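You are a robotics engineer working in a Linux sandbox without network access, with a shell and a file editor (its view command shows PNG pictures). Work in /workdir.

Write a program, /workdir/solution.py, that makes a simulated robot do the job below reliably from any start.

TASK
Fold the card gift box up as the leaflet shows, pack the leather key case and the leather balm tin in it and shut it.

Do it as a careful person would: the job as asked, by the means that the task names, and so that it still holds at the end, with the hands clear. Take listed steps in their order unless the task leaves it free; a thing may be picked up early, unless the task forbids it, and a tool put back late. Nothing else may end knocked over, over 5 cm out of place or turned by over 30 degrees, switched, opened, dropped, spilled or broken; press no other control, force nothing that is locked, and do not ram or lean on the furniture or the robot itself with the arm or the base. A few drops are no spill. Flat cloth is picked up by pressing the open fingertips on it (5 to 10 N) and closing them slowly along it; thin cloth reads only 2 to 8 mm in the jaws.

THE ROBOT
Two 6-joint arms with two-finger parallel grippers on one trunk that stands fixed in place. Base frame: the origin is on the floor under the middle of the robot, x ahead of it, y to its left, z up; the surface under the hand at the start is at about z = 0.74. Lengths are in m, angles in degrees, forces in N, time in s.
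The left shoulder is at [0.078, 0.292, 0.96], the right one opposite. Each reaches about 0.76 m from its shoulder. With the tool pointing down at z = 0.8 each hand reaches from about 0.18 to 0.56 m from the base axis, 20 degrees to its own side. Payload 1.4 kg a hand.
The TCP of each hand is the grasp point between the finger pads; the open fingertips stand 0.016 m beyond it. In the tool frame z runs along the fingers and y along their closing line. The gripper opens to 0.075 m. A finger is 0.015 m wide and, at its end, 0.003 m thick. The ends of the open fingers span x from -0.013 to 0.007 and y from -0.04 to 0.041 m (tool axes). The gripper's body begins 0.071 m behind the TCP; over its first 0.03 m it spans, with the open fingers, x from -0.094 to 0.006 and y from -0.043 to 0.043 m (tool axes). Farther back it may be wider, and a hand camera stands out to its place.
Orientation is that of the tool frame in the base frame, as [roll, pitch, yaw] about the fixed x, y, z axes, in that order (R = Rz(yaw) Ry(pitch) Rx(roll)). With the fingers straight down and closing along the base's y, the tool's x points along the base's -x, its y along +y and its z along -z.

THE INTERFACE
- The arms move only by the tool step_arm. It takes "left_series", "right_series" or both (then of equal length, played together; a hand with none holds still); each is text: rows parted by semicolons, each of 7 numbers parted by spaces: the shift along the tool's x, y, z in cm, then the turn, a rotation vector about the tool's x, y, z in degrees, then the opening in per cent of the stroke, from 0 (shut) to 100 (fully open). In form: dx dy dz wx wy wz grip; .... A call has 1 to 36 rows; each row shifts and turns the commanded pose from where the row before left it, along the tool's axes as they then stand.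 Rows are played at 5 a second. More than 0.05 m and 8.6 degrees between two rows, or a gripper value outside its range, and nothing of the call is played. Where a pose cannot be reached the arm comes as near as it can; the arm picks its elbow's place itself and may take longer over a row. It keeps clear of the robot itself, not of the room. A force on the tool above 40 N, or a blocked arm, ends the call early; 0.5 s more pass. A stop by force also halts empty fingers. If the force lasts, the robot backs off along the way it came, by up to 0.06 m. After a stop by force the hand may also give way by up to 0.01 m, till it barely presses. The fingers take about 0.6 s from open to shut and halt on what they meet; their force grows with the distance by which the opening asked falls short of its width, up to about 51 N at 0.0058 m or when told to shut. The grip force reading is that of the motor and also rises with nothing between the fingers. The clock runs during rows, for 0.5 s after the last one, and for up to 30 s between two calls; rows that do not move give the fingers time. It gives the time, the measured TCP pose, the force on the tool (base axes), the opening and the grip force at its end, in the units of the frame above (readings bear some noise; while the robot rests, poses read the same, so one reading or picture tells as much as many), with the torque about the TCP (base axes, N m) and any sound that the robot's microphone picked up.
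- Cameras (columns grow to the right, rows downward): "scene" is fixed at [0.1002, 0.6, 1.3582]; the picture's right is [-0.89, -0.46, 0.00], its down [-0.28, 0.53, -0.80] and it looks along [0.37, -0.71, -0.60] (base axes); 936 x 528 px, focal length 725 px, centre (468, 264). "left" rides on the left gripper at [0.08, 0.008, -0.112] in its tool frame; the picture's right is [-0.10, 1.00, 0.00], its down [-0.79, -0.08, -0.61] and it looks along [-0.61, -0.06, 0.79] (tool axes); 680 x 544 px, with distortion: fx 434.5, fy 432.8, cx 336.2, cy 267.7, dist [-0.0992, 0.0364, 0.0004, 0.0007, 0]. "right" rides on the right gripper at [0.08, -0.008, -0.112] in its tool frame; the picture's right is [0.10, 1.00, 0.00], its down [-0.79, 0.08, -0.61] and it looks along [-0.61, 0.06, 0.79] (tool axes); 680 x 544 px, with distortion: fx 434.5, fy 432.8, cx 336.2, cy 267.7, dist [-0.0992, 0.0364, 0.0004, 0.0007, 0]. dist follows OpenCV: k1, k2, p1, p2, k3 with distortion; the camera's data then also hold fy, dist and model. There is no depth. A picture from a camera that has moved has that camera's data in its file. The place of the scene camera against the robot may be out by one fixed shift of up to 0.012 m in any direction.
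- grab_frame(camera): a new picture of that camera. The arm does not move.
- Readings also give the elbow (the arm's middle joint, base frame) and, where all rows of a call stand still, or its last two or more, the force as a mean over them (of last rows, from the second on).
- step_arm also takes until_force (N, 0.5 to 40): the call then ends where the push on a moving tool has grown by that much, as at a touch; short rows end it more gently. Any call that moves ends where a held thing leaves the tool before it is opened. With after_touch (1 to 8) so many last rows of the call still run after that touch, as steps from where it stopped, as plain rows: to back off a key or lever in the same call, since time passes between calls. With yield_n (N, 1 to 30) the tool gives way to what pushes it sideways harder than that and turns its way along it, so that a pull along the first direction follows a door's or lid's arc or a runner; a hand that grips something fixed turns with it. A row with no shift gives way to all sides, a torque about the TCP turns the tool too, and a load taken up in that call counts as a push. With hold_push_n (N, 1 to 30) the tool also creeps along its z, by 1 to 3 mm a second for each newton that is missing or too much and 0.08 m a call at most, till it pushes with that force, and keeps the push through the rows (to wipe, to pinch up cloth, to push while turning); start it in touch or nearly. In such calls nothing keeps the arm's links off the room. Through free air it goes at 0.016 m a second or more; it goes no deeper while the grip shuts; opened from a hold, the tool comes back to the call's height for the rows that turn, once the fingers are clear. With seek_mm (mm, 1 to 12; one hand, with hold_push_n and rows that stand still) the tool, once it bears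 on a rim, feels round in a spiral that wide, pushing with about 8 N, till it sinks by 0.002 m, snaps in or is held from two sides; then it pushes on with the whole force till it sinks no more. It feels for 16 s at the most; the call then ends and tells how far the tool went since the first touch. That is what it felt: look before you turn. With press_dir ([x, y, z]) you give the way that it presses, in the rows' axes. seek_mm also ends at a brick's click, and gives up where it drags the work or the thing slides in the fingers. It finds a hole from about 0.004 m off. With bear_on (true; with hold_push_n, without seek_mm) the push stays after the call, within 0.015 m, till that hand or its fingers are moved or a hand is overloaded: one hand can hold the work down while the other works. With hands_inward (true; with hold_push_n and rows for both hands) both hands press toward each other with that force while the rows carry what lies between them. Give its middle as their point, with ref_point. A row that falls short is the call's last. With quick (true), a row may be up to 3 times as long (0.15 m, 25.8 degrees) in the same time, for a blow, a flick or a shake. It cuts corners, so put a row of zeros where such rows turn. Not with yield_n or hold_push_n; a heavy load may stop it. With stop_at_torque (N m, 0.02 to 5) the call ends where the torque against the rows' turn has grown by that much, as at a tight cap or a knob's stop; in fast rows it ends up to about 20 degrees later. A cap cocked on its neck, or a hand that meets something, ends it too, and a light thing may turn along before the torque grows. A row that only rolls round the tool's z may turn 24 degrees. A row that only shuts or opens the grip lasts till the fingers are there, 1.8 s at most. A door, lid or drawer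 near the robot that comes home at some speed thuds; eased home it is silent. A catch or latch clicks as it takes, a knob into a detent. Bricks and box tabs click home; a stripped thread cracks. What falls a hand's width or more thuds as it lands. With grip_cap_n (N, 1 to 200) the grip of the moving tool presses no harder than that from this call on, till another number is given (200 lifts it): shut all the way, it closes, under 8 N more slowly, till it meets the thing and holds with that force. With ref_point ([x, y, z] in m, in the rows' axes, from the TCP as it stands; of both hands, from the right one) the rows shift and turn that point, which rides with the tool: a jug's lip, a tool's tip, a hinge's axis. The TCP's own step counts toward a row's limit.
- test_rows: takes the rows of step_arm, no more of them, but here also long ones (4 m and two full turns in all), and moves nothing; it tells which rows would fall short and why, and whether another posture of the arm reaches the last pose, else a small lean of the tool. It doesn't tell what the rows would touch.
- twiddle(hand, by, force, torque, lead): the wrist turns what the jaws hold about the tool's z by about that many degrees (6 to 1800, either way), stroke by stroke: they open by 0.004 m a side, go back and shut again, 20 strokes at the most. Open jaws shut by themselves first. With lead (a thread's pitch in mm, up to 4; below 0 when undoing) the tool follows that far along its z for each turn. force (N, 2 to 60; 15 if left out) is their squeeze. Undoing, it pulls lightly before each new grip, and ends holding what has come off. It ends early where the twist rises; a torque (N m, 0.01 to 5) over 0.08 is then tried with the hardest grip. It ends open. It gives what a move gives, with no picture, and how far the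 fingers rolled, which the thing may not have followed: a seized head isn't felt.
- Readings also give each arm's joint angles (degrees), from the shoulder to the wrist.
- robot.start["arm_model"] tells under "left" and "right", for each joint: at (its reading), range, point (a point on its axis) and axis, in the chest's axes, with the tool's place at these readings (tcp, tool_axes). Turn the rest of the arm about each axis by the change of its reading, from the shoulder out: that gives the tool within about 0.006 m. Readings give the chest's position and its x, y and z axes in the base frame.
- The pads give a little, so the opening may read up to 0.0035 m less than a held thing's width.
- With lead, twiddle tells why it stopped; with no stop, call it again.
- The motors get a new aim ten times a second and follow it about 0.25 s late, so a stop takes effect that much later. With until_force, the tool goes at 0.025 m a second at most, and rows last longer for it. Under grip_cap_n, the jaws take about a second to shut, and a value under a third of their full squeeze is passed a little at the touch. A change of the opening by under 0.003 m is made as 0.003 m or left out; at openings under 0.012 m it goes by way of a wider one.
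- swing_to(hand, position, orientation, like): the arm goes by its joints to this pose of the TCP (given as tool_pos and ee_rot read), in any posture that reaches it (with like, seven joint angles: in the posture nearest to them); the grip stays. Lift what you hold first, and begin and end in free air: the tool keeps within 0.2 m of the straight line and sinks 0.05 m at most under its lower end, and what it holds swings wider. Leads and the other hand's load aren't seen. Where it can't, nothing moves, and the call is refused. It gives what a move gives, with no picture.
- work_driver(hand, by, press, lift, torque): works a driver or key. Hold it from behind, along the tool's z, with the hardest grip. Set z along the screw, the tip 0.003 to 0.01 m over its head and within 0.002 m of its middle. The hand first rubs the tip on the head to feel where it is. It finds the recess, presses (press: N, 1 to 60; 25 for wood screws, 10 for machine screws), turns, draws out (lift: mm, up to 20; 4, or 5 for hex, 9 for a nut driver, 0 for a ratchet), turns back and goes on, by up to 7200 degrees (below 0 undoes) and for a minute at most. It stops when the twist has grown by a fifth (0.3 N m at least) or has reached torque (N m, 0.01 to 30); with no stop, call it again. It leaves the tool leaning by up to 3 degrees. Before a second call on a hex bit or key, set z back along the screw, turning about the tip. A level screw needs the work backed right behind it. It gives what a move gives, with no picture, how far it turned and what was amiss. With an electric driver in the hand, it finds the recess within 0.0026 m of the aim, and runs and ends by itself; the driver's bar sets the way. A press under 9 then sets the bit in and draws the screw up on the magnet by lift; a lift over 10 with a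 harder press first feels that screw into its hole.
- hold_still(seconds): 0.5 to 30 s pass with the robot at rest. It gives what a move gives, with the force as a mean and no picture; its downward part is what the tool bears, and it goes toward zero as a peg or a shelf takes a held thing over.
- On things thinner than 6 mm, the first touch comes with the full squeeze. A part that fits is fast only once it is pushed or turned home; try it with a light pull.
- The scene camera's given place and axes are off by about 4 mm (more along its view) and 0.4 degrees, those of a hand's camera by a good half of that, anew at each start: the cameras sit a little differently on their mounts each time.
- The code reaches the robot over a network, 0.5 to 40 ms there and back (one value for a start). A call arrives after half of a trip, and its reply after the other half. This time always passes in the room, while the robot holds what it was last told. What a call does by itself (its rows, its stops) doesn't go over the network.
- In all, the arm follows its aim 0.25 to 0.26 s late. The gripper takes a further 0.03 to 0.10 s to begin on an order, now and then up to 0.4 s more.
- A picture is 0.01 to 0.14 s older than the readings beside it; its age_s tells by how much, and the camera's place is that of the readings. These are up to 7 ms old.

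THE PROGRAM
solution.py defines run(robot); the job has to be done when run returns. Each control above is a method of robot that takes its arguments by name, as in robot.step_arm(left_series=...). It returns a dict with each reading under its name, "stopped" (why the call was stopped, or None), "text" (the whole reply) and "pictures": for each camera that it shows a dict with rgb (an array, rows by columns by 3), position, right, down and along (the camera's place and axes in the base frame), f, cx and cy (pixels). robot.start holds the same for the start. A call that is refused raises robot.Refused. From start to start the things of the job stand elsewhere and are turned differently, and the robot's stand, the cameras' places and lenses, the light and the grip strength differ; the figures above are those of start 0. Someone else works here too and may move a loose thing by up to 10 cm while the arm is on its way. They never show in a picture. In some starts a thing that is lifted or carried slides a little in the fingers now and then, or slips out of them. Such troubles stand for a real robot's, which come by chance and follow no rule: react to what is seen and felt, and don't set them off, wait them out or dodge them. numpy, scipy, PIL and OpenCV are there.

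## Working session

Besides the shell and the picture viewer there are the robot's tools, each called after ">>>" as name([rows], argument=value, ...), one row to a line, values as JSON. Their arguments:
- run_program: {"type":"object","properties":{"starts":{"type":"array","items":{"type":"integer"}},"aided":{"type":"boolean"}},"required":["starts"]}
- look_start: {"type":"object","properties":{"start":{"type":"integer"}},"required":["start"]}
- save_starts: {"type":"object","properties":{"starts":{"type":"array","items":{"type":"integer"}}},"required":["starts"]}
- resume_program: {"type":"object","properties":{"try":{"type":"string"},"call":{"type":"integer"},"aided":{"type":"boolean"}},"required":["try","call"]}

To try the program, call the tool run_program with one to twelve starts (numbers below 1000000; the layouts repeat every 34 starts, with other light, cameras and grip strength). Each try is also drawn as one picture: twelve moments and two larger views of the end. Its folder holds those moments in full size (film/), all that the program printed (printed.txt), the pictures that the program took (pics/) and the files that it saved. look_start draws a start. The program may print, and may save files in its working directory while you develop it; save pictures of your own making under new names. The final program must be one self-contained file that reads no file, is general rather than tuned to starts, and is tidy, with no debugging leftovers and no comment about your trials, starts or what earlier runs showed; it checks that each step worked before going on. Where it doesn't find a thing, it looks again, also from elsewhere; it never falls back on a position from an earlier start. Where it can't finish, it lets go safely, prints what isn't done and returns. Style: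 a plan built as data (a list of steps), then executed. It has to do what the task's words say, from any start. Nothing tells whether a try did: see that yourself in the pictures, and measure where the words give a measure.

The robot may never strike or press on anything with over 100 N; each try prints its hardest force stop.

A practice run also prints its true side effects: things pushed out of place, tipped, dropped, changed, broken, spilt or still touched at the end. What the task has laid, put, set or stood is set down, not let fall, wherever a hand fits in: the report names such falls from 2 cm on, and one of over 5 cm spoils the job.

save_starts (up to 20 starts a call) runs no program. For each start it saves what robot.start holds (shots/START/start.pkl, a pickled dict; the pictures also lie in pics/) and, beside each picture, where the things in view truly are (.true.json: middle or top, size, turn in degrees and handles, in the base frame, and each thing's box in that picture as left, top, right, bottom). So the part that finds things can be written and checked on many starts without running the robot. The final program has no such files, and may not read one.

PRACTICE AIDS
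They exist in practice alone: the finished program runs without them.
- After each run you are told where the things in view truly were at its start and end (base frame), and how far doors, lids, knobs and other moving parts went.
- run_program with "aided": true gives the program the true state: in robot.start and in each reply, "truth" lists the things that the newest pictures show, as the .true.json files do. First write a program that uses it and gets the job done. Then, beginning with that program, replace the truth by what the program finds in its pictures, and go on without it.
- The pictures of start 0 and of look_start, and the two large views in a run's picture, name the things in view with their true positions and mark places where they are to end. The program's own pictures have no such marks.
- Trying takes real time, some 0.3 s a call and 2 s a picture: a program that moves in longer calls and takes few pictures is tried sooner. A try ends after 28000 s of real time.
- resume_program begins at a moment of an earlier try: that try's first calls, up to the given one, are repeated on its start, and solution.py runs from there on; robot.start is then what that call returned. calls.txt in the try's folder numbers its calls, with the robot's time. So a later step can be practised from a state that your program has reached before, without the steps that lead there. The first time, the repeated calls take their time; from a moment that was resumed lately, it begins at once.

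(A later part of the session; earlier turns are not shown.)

```bash
cd /workdir && cat src/a_geo.py src/b_arm.py
```

```text
"""Folds the card gift box, packs the key case and the balm tin in it and shuts it.

Lengths are in mm, angles in degrees, forces in N. Poses are 4 x 4 matrices; the pose
of a hand is that of the point between its fingertips, with the tool's axes.
"""
import re
from collections import namedtuple

import cv2
import numpy as np
from numpy.linalg import inv, norm
from scipy.spatial import cKDTree

TABLE = 740.0
X, Y, Z = np.eye(3)


class Failure(Exception):
    """A step that could not be done."""


# ---------------------------------------------------------------- geometry

def sin(degrees):
    return np.sin(np.radians(degrees))


def cos(degrees):
    return np.cos(np.radians(degrees))


def bearing(x, y):
    return np.degrees(np.arctan2(y, x))


def wrap(degrees):
    return (degrees + 180) % 360 - 180


def unit(v):
    v = np.asarray(v, float)
    return v / (norm(v, axis=-1, keepdims=True) + 1e-12)


def pose(point, axes=None):
    T = np.eye(4)
    T[:3, 3] = point
    if axes is not None:
        T[:3, :3] = axes
    return T


def shift(x=0.0, y=0.0, z=0.0):
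    return pose((x, y, z))


def twist(v):
    """The pose for a shift and a rotation vector."""
    return pose(v[:3], cv2.Rodrigues(np.radians(np.asarray(v[3:6], float)))[0])


def untwist(T):
    R = T[:3, :3]
    axis = np.array([R[2, 1] - R[1, 2], R[0, 2] - R[2, 0], R[1, 0] - R[0, 1]])
    if np.trace(R) < -0.9:
        return np.r_[T[:3, 3], np.degrees(cv2.Rodrigues(R)[0].ravel())]
    return np.r_[T[:3, 3], unit(axis) * bearing(np.trace(R) - 1, norm(axis))]


def turn(axis, degrees, about=(0, 0, 0)):
    R = cv2.Rodrigues(np.radians(degrees) * np.asarray(axis, float))[0]
    return pose(about - R @ about, R)


def carry(T, points):
    return np.asarray(points, float) @ T[:3, :3].T + T[:3, 3]


def blend(A, B, share):
    step = untwist(inv(A) @ B)
    return A @ twist(step * share)


def apart(A, B):
    step = untwist(inv(A) @ B)
    return norm(step[:3]), norm(step[3:])


def on_table(x, y, yaw=0.0, height=0.0):
    return shift(x, y, TABLE + height) @ turn(Z, yaw)


def yaw_of(T):
    return bearing(T[0, 0], T[1, 0])


def hand_pose(tip, heading, dip=0.0, roll=0.0):
    """Fingers down at tip, the camera toward heading; dip lowers the camera, roll leans the hand to its own +y."""
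    return pose(tip) @ turn(Z, heading) @ turn(X, 180 + roll) @ turn(Y, -dip)


def block(xs, ys, zs):
    return np.array([(x, y, z) for x in xs for y in ys for z in zs], float)


# ---------------------------------------------------------------- the arms

SIGN = {'left': 1.0, 'right': -1.0}
UPPER_ARM, FOREARM, FOREARM_BEND, WRIST = 264.0, 252.2, 13.76, 73.9
TIP_BEYOND_TCP = 15.0
WRIST_IN_HAND = np.array([-43.9, 0.0, -166.4 - TIP_BEYOND_TCP])
LIMITS = np.array([[-148, 173], [-88, 118], [2, 175], [-88, 88], [2, 178], [-118, 118]], float)
STROKE = 75.0
LINK_MASSES = [(1, (0, 0, 132), 1.2), (2, (-50, 0, 120), 1.0), (3, (0, 0, 60), 0.45),
               (4, (0, 0, 20), 0.4), (5, (0, 0, 80), 0.6)]
STIFFNESS = np.array([80, 80, 80, 15, 10, 10.0])            # of the joints' servos, N m / rad
LAG = np.array([0.25, 0.5, 0.35, 0.24, 0.26, 0.24])         # by which friction holds a joint back
SAG = np.array([0, 0.048, 0.025, 0.71, 0, 0])               # unread bend under gravity, degrees / N m
SLACK = np.array([-0.14, -0.02, -0.01, -0.025, -0.04, -0.04])
FLAW_SPREAD = np.array([1, 1, 1, 4, 1, 4, .5, .5, .5, .25, .25, .25, 15, 15, 4])

Aim = namedtuple('Aim', 'pose gap push')


def shoulder(side):
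    return np.array([60.0, 300.0 * SIGN[side], 960.0])


def link_poses(side, q):
    s = SIGN[side]
    steps = [pose(shoulder(side)) @ turn(Z, -s * q[0]),
             shift(20) @ turn(Y, q[1]),
             shift(z=UPPER_ARM) @ turn(Y, q[2]),
             shift(-FOREARM * sin(FOREARM_BEND), 0, FOREARM * cos(FOREARM_BEND)) @ turn(Y, q[3]),
             shift(z=WRIST) @ turn(X, -s * (q[4] - 90)),
             turn(Z, -s * q[5]),
             pose(-WRIST_IN_HAND)]
    links = steps[:1]
    for step in steps[1:]:
        links.append(links[-1] @ step)
    return links


def solve_joints(side, T):
    """The joint angles for a pose of the hand, and the reach that is left over."""
    s = SIGN[side]
    w = carry(T, WRIST_IN_HAND) - shoulder(side)
    azimuth = bearing(w[0], w[1])
    R = (turn(Z, -azimuth) @ T)[:3, :3]
    pitch = bearing(R[2, 2], R[0, 2]) % 360
    lean = np.degrees(np.arcsin(np.clip(-R[1, 2], -1, 1)))
    out, up = np.hypot(w[0], w[1]) - 20 - WRIST * sin(pitch), w[2] - WRIST * cos(pitch)
    span = np.hypot(out, up)
    bend = np.degrees(np.arccos(np.clip((span**2 - UPPER_ARM**2 - FOREARM**2) / (2 * UPPER_ARM * FOREARM), -1, 1)))
    lift = bearing(up, out) - bearing(UPPER_ARM + FOREARM * cos(bend), FOREARM * sin(bend))
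    elbow = bend + FOREARM_BEND
    q = np.array([-s * azimuth, lift, elbow, pitch - lift - elbow, 90 - s * lean, -s * bearing(R[1, 1], R[1, 0])])
    return q, UPPER_ARM + FOREARM - 4 - span


def sag(side, q):
    links = link_poses(side, q)
    torque = [sum(0.00981 * mass * (carry(links[k], middle) - links[j][:3, 3]) @ links[0][:3, 0]
                  for k, middle, mass in LINK_MASSES if k >= j) for j in range(6)]
    return SAG * torque


def lens_mount(side):
    s = SIGN[side]
    right, along = np.array([-0.0971 * s, 0.9953, 0.0011]), np.array([-0.6099, -0.0594 * s, 0.7902])
    u, _, v = np.linalg.svd(np.array([right, np.cross(along, right), along]).T)
    return pose([79.0, 7.9 * s, -112.2 - TIP_BEYOND_TCP], u @ v)


def read_pose(reply, side):
    roll, pitch, yaw = reply[side + '_ee_rot']
    return (pose(np.array(reply[side + '_tool_pos']) * 1000) @ turn(Z, yaw) @ turn(Y, pitch) @ turn(X, roll)
            @ shift(z=TIP_BEYOND_TCP))


class Arm:
    """One arm: what it reads, what it was told, and how it differs from its readings.

    flaws holds the offsets of the six joints, the fingertips, the camera's turn and the shoulder.
    """

    def __init__(self, side, reply):
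        self.side = side
        self.flaws, self.lens = np.zeros(15), np.zeros(3)
        self.q = solve_joints(side, read_pose(reply, side))[0]
        self.slack, self.trim = np.zeros(6), np.zeros(6)
        self.asked_gap = STROKE
        self.note(reply)
        self.give_way()

    def note(self, reply):
        self.read = read_pose(reply, self.side)
        q = solve_joints(self.side, self.read)[0]
        self.slack = np.clip(self.slack + (q - self.q) / 0.3, -1, 1)
        self.q = q
        self.force = np.array(reply.get(self.side + '_mean force', reply[self.side + '_ft_force']))
        self.gap = reply[self.side + '_finger_gap'] * 1000
        self.squeeze = reply[self.side + '_grip_force']

    def give_way(self):
        """Takes the place where the arm has stopped for its aim."""
        self.told, self.goal, self.lead = self.read, self.q, np.zeros(6)
        self.aim = Aim(self.pose_at(self.q), self.asked_gap, np.zeros(6))

    def pose_at(self, q, bend=None, flaws=None):
        flaws = self.flaws if flaws is None else flaws
        bend = sag(self.side, q) if bend is None else bend
        return pose(flaws[12:]) @ link_poses(self.side, q + flaws[:6] + bend)[-1] @ pose(flaws[6:9] + 1.6 * X)

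    @property
    def bend(self):
        return sag(self.side, self.q) + SLACK * self.slack

    @property
    def pose(self):
        return self.pose_at(self.q, self.bend)

    def mount(self, flaws=None):
        flaws = self.flaws if flaws is None else flaws
        return pose(self.lens) @ lens_mount(self.side) @ twist(np.r_[0, 0, 0, flaws[9:12]])

    def joints_for(self, T):
        """The readings at which the hand truly has this pose, and the margin to the arm's limits."""
        q, reach = solve_joints(self.side, pose(-self.flaws[12:]) @ T @ pose(-self.flaws[6:9] - 1.6 * X))
        q = q - self.flaws[:6] - sag(self.side, q)
        return q, min(reach, (q - LIMITS[:, 0]).min(), (LIMITS[:, 1] - q).min())

    def tell(self, aim):
        """The pose to command, so that the soft joints reach the aim and exert its push."""
        q = self.joints_for(aim.pose)[0]
        self.lead = np.clip(self.lead + (q - self.goal) / 0.1, -1, 1)
        self.trim = self.trim * np.exp(-np.abs(q - self.goal).max() / 25)
        self.goal, self.aim, self.asked_gap = q, aim, aim.gap
        links, s = link_poses(self.side, q), SIGN[self.side]
        axes = [-s * links[0][:3, 2], links[1][:3, 1], links[2][:3, 1], links[3][:3, 1],
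                -s * links[4][:3, 0], -s * links[5][:3, 2]]
        torque = np.array([axis @ (np.cross(links[6][:3, 3] - link[:3, 3], aim.push[:3]) + aim.push[3:])
                           for axis, link in zip(axes, links)]) / 1000
        told = q + LAG * self.lead + self.trim + np.degrees(torque / STIFFNESS)
        self.told = link_poses(self.side, np.clip(told, LIMITS[:, 0] + 0.5, LIMITS[:, 1] - 0.5))[-1]
        return self.told


class Way:
    """The aims that one hand is to go through, one to a row, built leg by leg."""

    def __init__(self, arm):
        self.arm, self.aims, self.last = arm, [], arm.aim

    def add(self, T=None, gap=None, push=None):
        """push is a force in the base frame, with or without a torque (N mm) about the fingertips."""
        push = self.last.push if push is None else np.r_[push, 0, 0, 0][:6]
        self.last = Aim(self.last.pose if T is None else T, self.last.gap if gap is None else gap, push)
        self.aims.append(self.last)
        return self

    def to(self, T=None, gap=None, push=None, step=30.0, swivel=7.0, rows=1):
        """Goes straight to a pose, while the push changes evenly."""
        start, T = self.last, self.last.pose if T is None else T
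        push = start.push if push is None else np.r_[push, 0, 0, 0][:6]
        length, angle = apart(start.pose, T)
        rows = int(np.ceil(max(length / step, angle / swivel, rows)))
        for share in np.arange(1, rows + 1) / rows:
            self.add(blend(start.pose, T, share), gap, start.push + (push - start.push) * share)
        return self

    def by(self, offset, **how):
        return self.to(pose(offset) @ self.last.pose, **how)

    def swing(self, T, gap=None):
        """Goes to a pose by the joints."""
        start, end = self.arm.joints_for(self.last.pose)[0], self.arm.joints_for(T)[0]
        length, angle = apart(self.last.pose, T)
        rows = int(np.ceil(max(np.abs(end - start).max() / 7, length / 38, angle / 7.5, 1)))
        for share in np.arange(1, rows) / rows:
            self.add(self.arm.pose_at(start + (end - start) * share), gap, (0, 0, 0))
        return self.add(T, gap, (0, 0, 0))

    def wait(self, rows, gap=None):
        return self.to(gap=gap, rows=rows)


class Rig:
    """The robot with its two arms."""

    def __init__(self, robot):
        self.robot = robot
        self.arms = {side: Arm(side, robot.start) for side in SIGN}
        self.left, self.right = self.arms['left'], self.arms['right']
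        self.heard = ''

    def note(self, reply):
        self.heard += reply['text']
        for arm in self.arms.values():
            arm.note(reply)

    def play(self, *ways, carry_on=False, **options):
        """Plays the ways together. Returns why the robot stopped early, if it did.

        With carry_on it goes on where the fingers only lost touch with the card.
        """
        ways = {way.arm.side: way for way in ways}
        at = {side: arm.told for side, arm in self.arms.items()}
        stops = []
        for i in range(max(len(way.aims) for way in ways.values())):
            for way in ways.values():
                if i < len(way.aims):
                    way.arm.tell(way.aims[i])
            stops.append({side: (arm.told, arm.asked_gap) for side, arm in self.arms.items()})
        moving = list(ways)
        for _ in range(8):
            stopped, done = self.send(at, stops, moving, options)
            if not (stopped and carry_on and 'held thing' in stopped):
                break
            at, moving = {side: arm.read for side, arm in self.arms.items()}, list(SIGN)
            stops = [stops[done]] * 2 + stops[done:]
        if stopped:
            for arm in self.arms.values():
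                arm.give_way()
        return stopped

    def send(self, at, stops, sides, options):
        """Sends the rows from one commanded pose through the stops. Returns why and at which stop it ended early."""
        rows, owners = {side: [] for side in sides}, []
        for i, stop in enumerate(stops):
            legs = {side: [T @ shift(z=-TIP_BEYOND_TCP) for T in (at[side], stop[side][0])] for side in sides}
            parts = int(np.ceil(max(max(length / 47, angle / 8.3, 1e-9)
                                    for length, angle in (apart(*leg) for leg in legs.values()))))
            for side, leg in legs.items():
                poses = [blend(*leg, k / parts) for k in range(parts + 1)]
                for A, B in zip(poses, poses[1:]):
                    row = np.r_[untwist(inv(A) @ B) * [.1, .1, .1, 1, 1, 1], np.clip(stop[side][1] / STROKE * 100, 0, 100)]
                    rows[side].append(' '.join('%.4f' % v for v in row))
            owners += [i] * parts
            at = {side: stop[side][0] for side in sides}
        cuts = np.linspace(0, len(owners), int(np.ceil(len(owners) / 36)) + 1).astype(int)
        for first, last in zip(cuts, cuts[1:]):
            reply = self.robot.step_arm(**{side + '_series': '; '.join(rows[side][first:last]) for side in sides}, **options)
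            self.note(reply)
            stopped = reply['stopped'] or ('out of reach' if 'out of reach' in reply['text'] else None)
            if stopped:
                row = re.search(r'row (\d+)', stopped)
                return stopped, owners[min(first + int(row[1]), last) - 1 if row else last - 1]
        return None, len(stops)

    def settle(self, *arms, within=1.0):
        """In free air: takes up what the hands still lack of their aims."""
        for _ in range(3):
            off = [arm for arm in arms if apart(arm.pose, arm.aim.pose)[0] > within]
            if not off:
                break
            for arm in off:
                lack = arm.goal - arm.q
                back = (lack * arm.lead < 0) & (np.abs(lack) > 0.08)
                arm.lead = np.where(back, np.sign(lack), arm.lead)
                arm.trim = arm.trim + np.clip(lack, -1.5, 1.5) * np.where(back, 0.5, 0.9)
            self.play(*[Way(arm).wait(2) for arm in off])

    def rest(self, seconds):
        self.note(self.robot.hold_still(seconds=seconds))

    def picture(self, camera):
        return self.robot.grab_frame(camera=camera)['pictures'][camera]
```

```bash
cd /workdir && cat src/c_box.py src/d_see.py
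```

```text
# ---------------------------------------------------------------- the box

# The box's frame lies in the middle of the base's card, with y toward the lid.
# A panel hangs on its parent by a hinge; out is the way from the hinge over the flat panel.
Panel = namedtuple('Panel', 'parent hinge out outline')
CARD = 3.0


def both_halves(half):
    return half + [(-x, y) for x, y in half[::-1]]


PANELS = {
    'base': Panel(None, None, None, both_halves([(86.5, -66.5), (86.5, 66.5)])),
    'front': Panel('base', (0, -66.5), (0, -1), both_halves([(88, -117.5), (88, -66.5)])),
    'top': Panel('front', (0, -117.5), (0, -1), both_halves([(84.3, -124.5), (84.3, -121), (88, -121), (88, -117.5)])),
    'inner': Panel('top', (0, -124.5), (0, -1), both_halves(
        [(30.5, -175.8), (32, -178.7), (64.5, -178.7), (66, -175.8), (81.2, -175.8), (84.1, -124.5)])),
    'back': Panel('base', (0, 66.5), (0, 1), both_halves([(87, 66.5), (87, 118)])),
    'lid': Panel('back', (0, 118), (0, 1), both_halves([(83, 118), (83, 240.5)])),
    'flap': Panel('lid', (0, 240.5), (0, 1), both_halves([(77.5, 240.5), (65.5, 283.5)])),
}
for _mark, _s in (('+', 1), ('-', -1)):
    for _name, _parent, _hinge, _out, _outline in (
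            ('side', 'base', (86.5, 0), (1, 0), [(86.5, -65.5), (138, -65.5), (138, 64), (86.5, 64)]),
            ('front ear', 'side' + _mark, (113, -63.5), (0, -1),
             [(90.4, -125.3), (126, -125.3), (136.2, -106), (136.2, -63.5), (90.4, -63.5)]),
            ('back ear', 'side' + _mark, (113, 63.5), (0, 1),
             [(90.5, 63.5), (136.2, 63.5), (136.2, 102), (126, 121), (90.5, 121)]),
            ('wing', 'lid', (82.5, 195), (1, 0),
             [(82.5, 124), (88, 124.8), (94.2, 127.2), (100.3, 132.1), (107.5, 140.1), (116.5, 153.7),
              (125.4, 170), (125.4, 218), (82.5, 233)])):
        PANELS[_name + _mark] = Panel(_parent, (_hinge[0] * _s, _hinge[1]), (_out[0] * _s, _out[1]),
                                      [(x * _s, y) for x, y in _outline][::_s])


class Box:
    """Where the box lies, how far each of its creases is bent, and which panel rests on the table."""

    def __init__(self, place, angles=None, resting='base'):
        self.place, self.resting = place, resting
        self.angles = dict.fromkeys(list(PANELS)[1:], 0.0) | (angles or {})

    def at(self, place, resting=None):
        return Box(place, self.angles, resting or self.resting)

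    def bent(self, angles):
        return Box(self.place, self.angles | angles, self.resting)

    def panels(self):
        poses = {'base': np.eye(4)}
        for name, angle in self.angles.items():
            parent, hinge, out, _ = PANELS[name]
            poses[name] = poses[parent] @ turn((out[1], -out[0], 0), angle, np.array([*hinge, 0.0]))
        ground = self.place @ inv(poses[self.resting])
        return {name: ground @ T for name, T in poses.items()}

    def corners(self):
        return np.vstack([carry(T, np.c_[PANELS[name].outline, np.zeros(len(PANELS[name].outline))])
                          for name, T in self.panels().items()])

    @property
    def tilt(self):
        return self.angles['back'] if self.resting == 'back' else 0.0

    def crease(self, name):
        """A frame on the crease, fixed to the parent: x along it, y out over the flat panel, z up from it."""
        parent, hinge, out, _ = PANELS[name]
        return self.panels()[parent] @ shift(*hinge) @ turn(Z, bearing(*out) - 90)


def box_at(x, y, yaw):
    return on_table(x, y, yaw, CARD / 2)


# ---------------------------------------------------------------- seeing

FINGER = np.array([(x, y, z) for x0, x1, thick, z in ((-5, 5, 2.3, 0), (-9, 6, 2.6, -3), (-30, 6, 6.3, -27),
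                                                      (-75, 6, 22, -70), (-94, 6, 22, -86))
                   for x in (x0, x1) for y in (0, thick)], float)
FINGER_EDGES = [((5.7, 2.3, -2.7), (6.2, 6.35, -27.2), 14), ((4.7, 0.6, -0.2), (4.7, 2.0, -0.2), 8),
                ((2.7, 0, -0.2), (-4.3, 0, -0.2), 6), ((-9.2, 0, -3.2), (-24.1, 0, -22.2), 14)]
SLOTS = [[(x0, -64), (x0, -59.4), (x1, -59.4), (x1, -64)] for x0, x1 in ((29.5, 66), (-66, -29.5))]


def hand_parts(side, gap):
    """Convex parts that make up a hand: the fingers, the body, the wrist, the camera's arm and the camera."""
    finger, y = FINGER + (0, gap / 2, 0), 8 * SIGN[side]
    return [finger, finger * (1, -1, 1), block((-94, 6), (-43, 43), (-116, -86)),
            block((-75, -13), (-31, 31), (-215, -116)), block((0, 85), (y - 9, y + 9), (-143, -127)),
            block((68, 100), (y - 15, y + 15), (-149, -115))]


def arm_parts(side, hand, gap):
    """Convex parts that make up an arm, in the base frame."""
    links = link_poses(side, solve_joints(side, hand)[0])
    return [carry(hand, part) for part in hand_parts(side, gap)] + [
        carry(links[1], block((-45, 45), (-45, 45), (-40, 300))), carry(links[2], block((-95, -5), (-40, 40), (0, 270))),
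        carry(links[3], block((-45, 45), (-40, 40), (-30, 110)))]


def filled(part):
    """A convex part's corners and points between them."""
    first, second = np.triu_indices(len(part), 1)
    return np.vstack([part] + [part[first] + share * (part[second] - part[first]) for share in (.25, .5, .75)])


class View:
    """A picture, the pose of its camera, and a mask of what the robot hides in it."""

    def __init__(self, picture, camera=None):
        self.rgb = picture['rgb']
        self.focal = np.array([picture['f'], picture.get('fy', picture['f'])])
        self.centre = np.array([picture['cx'], picture['cy']]) - 0.5
        self.distortion = np.array(picture.get('dist', np.zeros(5)), float)
        if camera is None:
            u, _, v = np.linalg.svd(np.array([picture[axis] for axis in ('right', 'down', 'along')], float).T)
            camera = pose(np.array(picture['position']) * 1000, u @ v)
        self.camera = camera
        self.hidden = np.zeros(self.rgb.shape[:2], np.uint8)
        self.light = cv2.GaussianBlur(self.rgb[..., 1].astype(np.float32), (0, 0), 0.8)

    def project(self, points, camera=None):
        seen = carry(inv(self.camera if camera is None else camera), points)
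        flat = seen[..., :2] / np.maximum(seen[..., 2:], 1.0)
        r2 = np.minimum((flat**2).sum(-1, keepdims=True), 2.0)
        k1, k2 = self.distortion[:2]
        return flat * (1 + k1 * r2 + k2 * r2**2) * self.focal + self.centre

    def rays(self, pixels):
        bent = flat = (np.asarray(pixels, float) - self.centre) / self.focal
        k1, k2 = self.distortion[:2]
        for _ in range(6):
            r2 = np.minimum((flat**2).sum(-1, keepdims=True), 2.0)
            flat = bent / (1 + k1 * r2 + k2 * r2**2)
        return unit(np.concatenate([flat, np.ones_like(flat[..., :1])], -1) @ self.camera[:3, :3].T)

    def hide(self, parts, margin):
        mask = np.zeros_like(self.hidden)
        for part in parts:
            points = filled(part)
            ahead = points[carry(inv(self.camera), points)[:, 2] > 15]
            if len(ahead) > 2:
                cv2.fillConvexPoly(mask, cv2.convexHull(self.project(ahead).clip(-5000, 5000).astype(np.int32)), 1)
        self.hidden |= cv2.dilate(mask, np.ones((2 * margin + 1,) * 2, np.uint8))


def sample(image, pixels, outside=None):
    pixels = pixels.astype(np.float32)
    if outside is None:
        return cv2.remap(image, pixels[..., 0], pixels[..., 1], cv2.INTER_LINEAR, borderMode=cv2.BORDER_REPLICATE)
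    return cv2.remap(image, pixels[..., 0], pixels[..., 1], cv2.INTER_NEAREST, borderValue=outside)


def nearest_edges(image, hidden, pixels, normals, reach, falling, least):
    """Looks along each normal for an edge; where falling is set, only for one from bright to dark."""
    steps = np.arange(-reach - 2, reach + 3)
    line = pixels[:, None] + steps[None, :, None] * normals[:, None]
    values, masked = sample(image, line), sample(hidden, line, 1)[:, 1:-1] > 0
    slope = values[:, :-2] - values[:, 2:]
    slope = np.where(falling[:, None], slope, np.abs(slope))
    peak = (slope[:, 1:-1] >= slope[:, :-2]) & (slope[:, 1:-1] > slope[:, 2:]) & ~masked[:, 1:-1]
    score = np.where(peak, np.minimum(slope[:, 1:-1], 2.5 * least[:, None]) * (1 - 0.5 * np.abs(steps[2:-2]) / reach), 0)
    row, best = np.arange(len(pixels)), score.argmax(1) + 1
    a, b, c = slope[row, best - 1], slope[row, best], slope[row, best + 1]
    offset = steps[1:-1][best] + 0.5 * (a - c) / np.minimum(a - 2 * b + c, -1e-6)
    return offset, (score.max(1) > 0) & (b > least) & ~masked[:, reach + 1]


def outline_points(outline, spacing=4.0):
    """Points along a polygon that runs counterclockwise, and their outward normals."""
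    corners, points, normals = np.array(outline, float), [], []
    for a, b in zip(corners, np.roll(corners, -1, 0)):
        length, along = norm(b - a), unit(b - a)
        if length >= 4:
            for run in np.linspace(1.5, length - 1.5, max(2, int(length / spacing))):
                points.append([*(a + along * run), 0])
                normals.append([along[1], -along[0], 0])
    return np.array(points), np.array(normals)


def rim_points():
    rims = [(name, panel.outline) for name, panel in PANELS.items()] + [('base', slot) for slot in SLOTS]
    found = [outline_points(outline) for _, outline in rims]
    owner = np.concatenate([[list(PANELS).index(name)] * len(points) for (name, _), (points, _) in zip(rims, found)])
    in_slot = np.arange(len(owner)) >= sum(len(points) for points, _ in found[:len(PANELS)])
    return np.vstack([points for points, _ in found]), np.vstack([normals for _, normals in found]), owner, in_slot


RIM, RIM_NORMAL, RIM_OWNER, IN_SLOT = rim_points()
HULLS = [outline_points(cv2.convexHull(np.float32(panel.outline))[:, 0], 1000) for panel in PANELS.values()]


def ranges_to_card(box, origin, rays):
    """How far each ray goes to each panel."""
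    ranges = []
    for T, (points, normals) in zip(box.panels().values(), HULLS):
        start, ways = carry(inv(T), origin), rays @ T[:3, :3]
        nearest = np.full(len(rays), np.inf)
        for face in (-CARD / 2, CARD / 2):
            far = (face - start[2]) / np.where(np.abs(ways[:, 2]) < 1e-6, 1e-6, ways[:, 2])
            inside = ((start + far[:, None] * ways) @ normals.T < (points * normals).sum(1)).all(1) & (far > 0)
            nearest = np.where(inside, np.minimum(nearest, far), nearest)
        ranges.append(nearest)
    return np.array(ranges)


Edges = namedtuple('Edges', 'owner local pixels normals bare')


def place_points(box, owner, local):
    T = np.array(list(box.panels().values()))[owner]
    return np.einsum('nij,nj->ni', T[:, :3, :3], local) + T[:, :3, 3]


def visible_edges(view, box, camera, clear=2.0):
    """The box's outlines as a camera would see them; bare marks those with no card behind them."""
    eye = camera[:3, 3]
    eyes = np.array([carry(inv(T), eye) for T in box.panels().values()])[RIM_OWNER] - RIM
    rim_shows = ((eyes * RIM_NORMAL).sum(1) > 0) & ~IN_SLOT
    level = np.sign(eyes[:, 2:]) * np.where(rim_shows, -1, 1)[:, None] * Z
    local = RIM + level * CARD / 2
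    along = np.cross(Z, RIM_NORMAL)
    across = unit(np.cross(eyes, along))
    across *= np.sign((across * (RIM_NORMAL + level * ~IN_SLOT[:, None])).sum(1, keepdims=True))
    points = place_points(box, RIM_OWNER, local)
    distance = norm(points - eye, axis=1)
    beside = place_points(box, RIM_OWNER, local + across * (clear * distance / view.focal[0])[:, None])
    ranges = ranges_to_card(box, eye, unit(beside - eye))
    ranges[RIM_OWNER, np.arange(len(RIM))] = np.inf
    behind = ranges.min(0) - distance
    pixels = view.project(points, camera)
    tangents = view.project(place_points(box, RIM_OWNER, local + along), camera) - pixels
    normals = unit(tangents[:, ::-1] * (1, -1))
    normals *= np.sign((normals * (view.project(beside, camera) - pixels)).sum(1, keepdims=True))
    shown = (behind > 14) & (sample(view.hidden, pixels[None], 1)[0] == 0) & (carry(inv(camera), points)[:, 2] > 40)
    return Edges(RIM_OWNER[shown], local[shown], pixels[shown], normals[shown], np.isinf(behind[shown]))


Fit = namedtuple('Fit', 'box camera share scatter')


def fit_box(view, box, place_spread, camera_spread, angle_spreads, reaches):
    """Moves the box, its creases and the camera, each within its spread, till the box's edges meet the picture's.

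    share tells how many of the edges that should show were met; scatter is the covariance of
    the box's place (3), the camera's (6) and the creases.
    """
    names = list(angle_spreads)
    spread = np.array([place_spread[0]] * 2 + [place_spread[1]] + [camera_spread[0]] * 3 + [camera_spread[1]] * 3
                      + list(angle_spreads.values()), float)

    def state(x):
        place = box.place @ shift(x[0], x[1]) @ turn(Z, x[2])
        return (box.at(place).bent({name: box.angles[name] + by for name, by in zip(names, x[9:])}),
                view.camera @ twist(x[3:9]))

    x, image = np.zeros(len(spread)), view.light / max(np.percentile(view.light, 85), 20)
    for reach in reaches:
        now, camera = state(x)
        edges = visible_edges(view, now, camera, 2.0 if reach < 6 else 8.0)
        if len(edges.owner) < 30:
            return Fit(box, view.camera, 0.0, np.diag(spread**2))
        offset, found = nearest_edges(image, view.hidden, edges.pixels, edges.normals, reach, edges.bare,
                                      np.where(edges.bare, 0.1, 0.04))
        slopes = []
        for step in np.eye(len(x)) * 0.01:
            moved, eye = state(x + step)
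            pixels = view.project(place_points(moved, edges.owner, edges.local), eye)
            slopes.append(((pixels - edges.pixels) * edges.normals).sum(1) / 0.01)
        slopes, change = np.array(slopes).T, np.zeros(len(x))
        trust = found * np.where(edges.bare, 1.0, 0.25) / (0.4 * reach)**2
        for tight in (0.6, 0.6, 0.3, 0.2, 0.2, 0.2):
            weight = trust / (1 + ((offset - slopes @ change) / (reach * tight))**2)
            normal = slopes.T @ (slopes * weight[:, None]) + np.diag(spread**-2)
            change = np.linalg.solve(normal, slopes.T @ (weight * offset) - x / spread**2)
        x = x + change
    met = found & (np.abs(offset - slopes @ change) < 1.5)
    return Fit(*state(x), met[edges.bare].sum() / max(edges.bare.sum(), 60), inv(normal))


def lens_offset(view, side, gap):
    """How far the camera sits off its given place, from where the fingers show. None if they don't show."""
    points, along = [], []
    for mirror in ((1, 1, 1), (1, -1, 1)):
        for a, b, count in FINGER_EDGES:
            points += list((np.linspace(a, b, count) + (0, gap / 2, 0)) * mirror)
            along += [unit(np.subtract(b, a)) * mirror] * count
    points, along = np.array(points), np.array(along)
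    middles = np.outer(np.sign(points[:, 1]), (0, gap / 2 + 1, 0)) - 15 * Z
    image = -0.7 * np.log(cv2.GaussianBlur(view.rgb[..., 0].astype(np.float32), (0, 0), 0.8) + 25)
    moved, everywhere = np.zeros(3), np.ones(len(points), bool)
    for reach in (28, 16, 8, 4, 3):
        camera = pose(moved) @ lens_mount(side)
        pixels = view.project(points, camera)
        normals = unit((view.project(points + 0.1 * along, camera) - pixels)[:, ::-1] * (1, -1))
        normals *= np.sign((normals * (pixels - view.project(middles, camera))).sum(1, keepdims=True))
        offset, found = nearest_edges(image, np.zeros_like(view.hidden), pixels, normals, reach, everywhere,
                                      0.12 * everywhere)
        if found.sum() < 20:
            return None
        slopes = np.array([((view.project(points - 0.01 * step, camera) - pixels) * normals).sum(1) / 0.01
                           for step in np.eye(3)]).T
        change = np.zeros(3)
        for tight in (0.6, 0.6, 0.2, 0.2, 0.2, 0.2):
            weight = found / (1 + ((offset - slopes @ change) / (reach * tight))**2)
            change = np.linalg.solve(slopes.T @ (slopes * weight[:, None]) + np.eye(3) * (reach / 50)**2,
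                                     slopes.T @ (weight * offset))
        moved = moved + change
    return moved
```

```bash
cd /workdir && cat src/f_job.py src/z_dev.py
```

```text
# ---------------------------------------------------------------- the workplace

PLATE = (np.array([-100, -470, 780]), np.array([130, 470, 880]))      # under the robot's shoulders
LEAFLET_LEAN = 30.0
FAR_SEARCH, NEAR_SEARCH = (50, 40, 30, 20, 12, 8, 5, 3, 3), (20, 12, 8, 5, 3, 3)


def fit_flaws(arms, sights, place):
    """Finds the arms' flaws and the blank's place from the hand cameras' fits to the flat blank."""
    def placed(x):
        return place @ shift(x[-3], x[-2]) @ turn(Z, x[-1])

    def misses(x):
        parts = []
        for arm, q, bend, camera, whiten in sights:
            flaws = x[15 * arms.index(arm):][:15]
            parts.append(whiten @ untwist(inv(placed(x) @ camera) @ arm.pose_at(q, bend, flaws) @ arm.mount(flaws)))
        return np.r_[np.ravel(parts), x / np.r_[np.tile(FLAW_SPREAD, len(arms)), PLACE_SPREAD]]

    x = np.zeros(15 * len(arms) + 3)
    miss = misses(x)
    slopes = np.array([(misses(step) - miss) / 1e-3 for step in np.eye(len(x)) * 1e-3]).T
    for round_ in range(6):
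        weight = np.ones(len(miss)) if round_ < 2 else 1 / np.sqrt(1 + (miss / 2.5)**2)
        x = x - np.linalg.lstsq(slopes * weight[:, None], miss * weight, rcond=None)[0]
        miss = misses(x)
    for i, arm in enumerate(arms):
        arm.flaws = x[15 * i:][:15]
    return placed(x), np.sqrt(np.mean(miss[:-len(x)]**2))


PLACE_SPREAD = np.array([15, 15, 3.0])


def between_arms(left, right):
    """How much room is left between the arms, with the hands at these poses."""
    clouds = []
    for side, T in (('left', left), ('right', right)):
        parts = arm_parts(side, T, 20)
        clouds.append([np.vstack(parts[:2]), np.vstack([filled(part) for part in parts[2:6]]),
                       np.vstack([filled(part) for part in parts[6:]])])
    needed = ((15, 20, 40), (20, 25, 45), (40, 45, 45))
    return min(cKDTree(ours).query(theirs)[0].min() - needed[i][k]
               for i, ours in enumerate(clouds[0]) for k, theirs in enumerate(clouds[1]))


class Bench:
    """The robot at its table, with what it knows of the things on it."""

    def __init__(self, robot):
        self.rig = Rig(robot)
        self.left, self.right = self.rig.left, self.rig.right
        self.box = None
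        self.leaflet_x, self.table_x = None, None

    def other(self, arm):
        return self.right if arm is self.left else self.left

    def room(self, arm, T, gap=STROKE):
        """How much room, in mm or degrees, a pose leaves to the arm's limits, the robot, the table and the leaflet."""
        q, margin = arm.joints_for(T)
        if margin < 0:
            return margin
        parts = arm_parts(arm.side, T, gap)
        points = np.vstack([filled(part) for part in parts[2:6]] + parts[:2] + parts[7:])
        read = carry(link_poses(arm.side, q)[-1] @ inv(T), points)
        plate = norm(np.maximum(np.maximum(PLATE[0] - read, read - PLATE[1]), 0), axis=1).min() - 34
        off = read - shoulder(arm.side)
        plate = min(plate, np.hypot(norm(off[:, :2], axis=1), np.maximum(off[:, 2] - 40, 0) * 1.5).min() - 85)
        leaflet = ((self.leaflet_x - points[:, 0]) * cos(LEAFLET_LEAN)
                   + (points[:, 2] - TABLE) * sin(LEAFLET_LEAN)).min() - 10
        return min(2 * margin, plate, leaflet, np.vstack(parts[2:])[:, 2].min() - TABLE - 6)

    def choose(self, arm, options, poses_for, beside=(), enough=12.0):
        """The first option whose poses leave enough room, else the one that leaves the most.

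        beside lists poses that the other hand takes meanwhile.
        """
        best, most = None, -np.inf
        for option in options:
            least = np.inf
            for T in poses_for(option):
                least = min(least, self.room(arm, T))
                for U in beside:
                    if least > most:
                        least = min(least, between_arms(*((T, U) if arm is self.left else (U, T))))
                if least <= most:
                    break
            if least > most:
                best, most = option, least
            if most >= enough:
                break
        if most < 0:
            raise Failure('the %s hand cannot reach there' % arm.side)
        return best

    def park(self, *arms):
        self.rig.play(*[self.travel(arm, hand_pose((230, 450 * SIGN[arm.side], 950), 180 + 40 * SIGN[arm.side]))
                        for arm in arms])

    def over(self, arm, T, height):
        """The pose lifted to a height above the table, and drawn in or out as far as the reach asks."""
        rise = max(TABLE + height - T[2, 3], 0)
        inward = unit((shoulder(arm.side) - T[:3, 3]) * (1, 1, 0))
        poses = [pose(rise * (Z + share * inward)) @ T for share in (0, 0.15, -0.15, 0.3, -0.3, 0.5)]
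        return max(poses, key=lambda U: min(self.room(arm, U), 10))

    def travel(self, arm, T, gap=None):
        """A way that rises, swings over what stands on the table and comes down on T."""
        way, height = Way(arm), max(100, self.box.corners()[:, 2].max() - TABLE + 35) if self.box else 150
        way.to(self.over(arm, way.last.pose, height), push=(0, 0, 0))
        return way.swing(self.over(arm, T, height), gap).to(T)

    def view(self, arm):
        view = View(self.rig.picture(arm.side), arm.pose @ arm.mount())
        own = hand_parts(arm.side, arm.gap)[:3] + [block((9,), (-62, 62), (-105, -80))]
        view.hide([carry(arm.pose, part) for part in own], 12)
        other = self.other(arm)
        view.hide(arm_parts(other.side, other.pose, other.gap), 15)
        return view

    def survey_poses(self, arm, count=8):
        """Poses as unlike as can be from which the hand's camera sees the blank."""
        rng, middle, found = np.random.default_rng(1), carry(self.box.place, (0, 30, 0)), []
        home = bearing(*(shoulder(arm.side) - middle)[:2])
        for _ in range(1500):
            T = hand_pose((0, 0, 0), home + rng.uniform(-110, 110), rng.uniform(-30, 35), rng.uniform(-35, 35))
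            sight = carry(T, (0, 0, 0)) + T[:3, :3] @ (-0.4, 0, 0.92)
            if sight[2] > -0.55:
                continue
            T = shift(z=TABLE + rng.uniform(85, 140)) @ T
            eye = (T @ lens_mount(arm.side))[:3, 3]
            spot = eye + sight * (TABLE - eye[2]) / sight[2]
            T = shift(*(middle - spot)[:2] + rng.uniform(-60, 60, 2)) @ T
            if self.room(arm, T) > 25:
                found.append(T)
            if len(found) == 50:
                break
        if len(found) < count:
            raise Failure('the %s hand cannot look at the blank' % arm.side)
        joints = np.array([arm.joints_for(T)[0] for T in found])
        scaled, picks = joints / joints.std(0), [int(joints[:, 5].argmin())]
        while len(picks) < count:
            picks.append(int(norm(scaled[:, None] - scaled[picks], axis=2).min(1).argmax()))
        return [found[i] for i in sorted(picks, key=lambda i: joints[i, 5])]

    def calibrate(self):
        """Looks at the flat blank from many sides, to learn where the hands truly are."""
        sights, model_doubt = [], np.diag([0.5] * 3 + [0.1] * 3)**2
        for arm in (self.left, self.right):
            pictures = []
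            for T in self.survey_poses(arm):
                self.rig.play(Way(arm).swing(T, STROKE).wait(2))
                view = self.view(arm)
                pictures.append(view.rgb)
                fit = fit_box(view, self.box, (0.01, 0.01), (15, 5), {}, FAR_SEARCH)
                if fit.share > 0.7:
                    whiten = inv(np.linalg.cholesky(fit.scatter[3:9, 3:9] + model_doubt))
                    sights.append((arm, arm.q, arm.bend, inv(self.box.place) @ fit.camera, whiten))
            view.rgb = np.percentile(pictures, 85, axis=0)
            lens = lens_offset(view, arm.side, arm.gap)
            arm.lens = np.zeros(3) if lens is None else lens
            self.park(arm)
        place, self.calibration_miss = fit_flaws([self.left, self.right], sights, self.box.place)
        self.box = Box(place)
        for arm in (self.left, self.right):
            arm.aim = arm.aim._replace(pose=arm.pose_at(arm.goal))

    def look(self, arm, creases=None, spread=(8, 3)):
        """Finds the box, and the named creases within their spreads, in a hand's picture."""
        fit = fit_box(self.view(arm), self.box, spread, (0.7, 0.2), creases or {}, FAR_SEARCH[2:])
        self.box = fit.box
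        return fit


# ================================================================ development only
import pickle, sys, os, time, traceback
np.set_printoptions(precision=1, suppress=True, linewidth=200)
LOG=open('log.txt','w')
def log(*a): print(*a,file=LOG,flush=True)
TRUE={'front':'front wall','top':'wall top','inner':'inner wall','back':'back wall','lid':'lid','flap':'lid flap'}
for _k,_w in(('+','right'),('-','left')): TRUE.update({'side'+_k:_w+' side','front ear'+_k:_w+' front ear','back ear'+_k:_w+' back ear','wing'+_k:_w+' lid wing'})
SHORT={n:(''.join(w[0] for w in n.split())+n[-1] if ' ' in n else n[0]+n[-1] if n[-1] in '+-' else n[:2]) for n in TRUE}
class Spy:
    def __init__(s,robot):
        s.robot=robot;s.calls=0;s.truth={};s.start=robot.start;s.Refused=robot.Refused;s.take(robot.start);s.stamp=time.time();s.t=0
    def take(s,r):
        if 'truth' in r:
            s.fresh={t['name'].replace('card gift box ',''):t for t in r['truth']};s.truth.update(s.fresh)
        s.t=r.get('t',getattr(s,'t',0))
    def __getattr__(s,n):
        def f(**k):
            r=getattr(s.robot,n)(**k);s.calls+=1;s.take(r)
            if n=='step_arm':
                if r['stopped']: log('   STOP',s.calls,r['stopped'])
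                for line in r['text'].split('\n'):
                    if any(w in line.lower() for w in('click','thud','sound','short','crack','left the')): log('   TEXT',s.calls,line[:200])
            return r
        return f
def true_box(spy):
    T=spy.truth;b=T['card gift box'];A={n:T[t]['now'] for n,t in TRUE.items() if t in T}
    if b['tilt']>25 and A.get('back',0)>20 and 'lid' in T and T['lid']['pivot'][2]<.748:
        N=[n for n in('back','lid','flap','wing+','wing-') if TRUE[n] in spy.fresh] or['back','lid']
        P=np.array([T[TRUE[n]]['pivot'][:2] for n in N])*1000;Q=np.array([{'lid':(0,117.6),'wing+':(82,179.3),'wing-':(-82,179.3)}.get(n,PANELS[n].hinge) for n in N],float)
        ax=T[TRUE[N[0]]]['axis'];y0=bearing(*ax[:2])+{'wing+':90,'wing-':-90}.get(N[0],0);p,q=P-P.mean(0),Q-Q.mean(0)
        yaw=bearing((p*q).sum()+3000*cos(y0),(q[:,0]*p[:,1]-q[:,1]*p[:,0]).sum()+3000*sin(y0))
        return Box(box_at(*(P.mean(0)-turn(Z,yaw)[:2,:2]@Q.mean(0)),yaw),A,'back')
    P=[np.array(b['centre'][:2])*1000];Q=[(0,0)];ang=[b['yaw']]
    for n in('side+','side-','front','back'):
        t=spy.fresh.get(TRUE[n])
        if t: P.append(np.array(t['pivot'][:2])*1000);Q.append(PANELS[n].hinge)
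    P,Q=np.array(P),np.array(Q,float);p,q=P-P.mean(0),Q-Q.mean(0)
    yaw=bearing((p*q).sum()+3000*cos(b['yaw']),(q[:,0]*p[:,1]-q[:,1]*p[:,0]).sum()+3000*sin(b['yaw']))
    c=P.mean(0)-turn(Z,yaw)[:2,:2]@Q.mean(0)
    return Box(box_at(*c,yaw),{n:T[t]['now'] for n,t in TRUE.items() if t in T})
def show(box,names=None): return '%.1f %.1f %.1f '%(*box.place[:2,3],yaw_of(box.place)%360)+' '.join('%s=%.0f'%(SHORT[n],a) for n,a in box.angles.items() if abs(a)>0.7 and(names is None or n in names))
def note(tag,*arms):
    spy=JOB.rig.robot;t=true_box(spy) if spy.truth else JOB.box;B=inv(t.place);b=spy.truth.get('card gift box',{})
    log(' ',spy.calls,tag,*['%s tip%s aim%s F%s g%.1f/%.0f'%(a.side[0],carry(B,a.pose[:3,3]),carry(B,a.aim.pose[:3,3]),B[:3,:3]@a.force,a.gap,a.squeeze) for a in arms],'|',show(t),'tilt%s'%b['tilt'] if b.get('tilt') else '')
class Dev(Job):
    use_truth=True
    def view(self,arm):
        v=Job.view(self,arm);spy=self.rig.robot
        if spy.truth:
            os.makedirs('views',exist_ok=True);t=true_box(spy)
            pickle.dump(dict(view={k:x for k,x in v.__dict__.items() if k!='light'},true=(t.place,t.angles,t.resting),prior=(self.box.place,dict(self.box.angles),self.box.resting) if self.box else None,fresh=list(spy.fresh)),open('views/%03d.pkl'%spy.calls,'wb'))
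        return v
    def look(self,arm,creases=None,**k):
        fit=Job.look(self,arm,creases,**k);spy=self.rig.robot
        log(' ',spy.calls,'look',arm.side[0],'%.2f'%fit.share,show(self.box,creases or()),*(['| true',show(true_box(spy),creases or())] if spy.truth else []))
        if self.use_truth: self.box=true_box(spy)
        return fit
    def choose(self,arm,options,poses_for,beside=(),quiet=False,**k):
        o=Job.choose(self,arm,options,poses_for,beside,**k)
        if not quiet: log('   chose',arm.side[0],o if isinstance(o[0],str) else np.round(o,0),'room %.0f'%min(self.room(arm,T) for T in poses_for(o)),*['apart %.0f'%min(between_arms(*((T,U) if arm is self.left else(U,T))) for T in poses_for(o) for U in beside)][:1] if len(beside) else [])
        return o
    def true_things(self):
        T=self.rig.robot.truth;self.things={n:on_table(*np.array(T['leather '+n]['centre'][:2])*1000,T['leather '+n]['yaw']) for n in THINGS}
def save(tag):
    spy=JOB.rig.robot;JOB.rig.robot=None
    def plain(o):
        if isinstance(o,Arm): return('ARM',o.side)
        if isinstance(o,Box): return('BOX',o.place,o.angles,o.resting)
        return o
    d=dict(arms={s:dict(a.__dict__,aim=tuple(a.aim)) for s,a in JOB.rig.arms.items()},job={k:plain(v) for k,v in JOB.__dict__.items() if k!='rig'},calls=spy.calls,truth=spy.truth)
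    pickle.dump(d,open('state_%d.pkl'%spy.calls,'wb'));JOB.rig.robot=spy;log('SAVED',tag,spy.calls,'t=%.0f'%spy.t)
def begin(robot,run_dir=None,call=None):
    global JOB
    spy=Spy(robot);JOB=Dev(spy)
    if run_dir:
        d=pickle.load(open('/workdir/runs/%s/state_%d.pkl'%(run_dir,call),'rb'))
        for s,a in d['arms'].items(): JOB.rig.arms[s].__dict__.update(a,aim=Aim(*a['aim']))
        for k,v in d['job'].items():
            if isinstance(v,tuple) and len(v) and isinstance(v[0],str): v=JOB.rig.arms[v[1]] if v[0]=='ARM' else Box(*v[1:]) if v[0]=='BOX' else v
            setattr(JOB,k,v)
        spy.calls=d['calls'];spy.truth=d['truth']|spy.truth
        if 'fresh' not in spy.__dict__: spy.fresh={}
    return JOB
def run(robot):
    try: experiment(robot)
    except Exception: log(traceback.format_exc())
```

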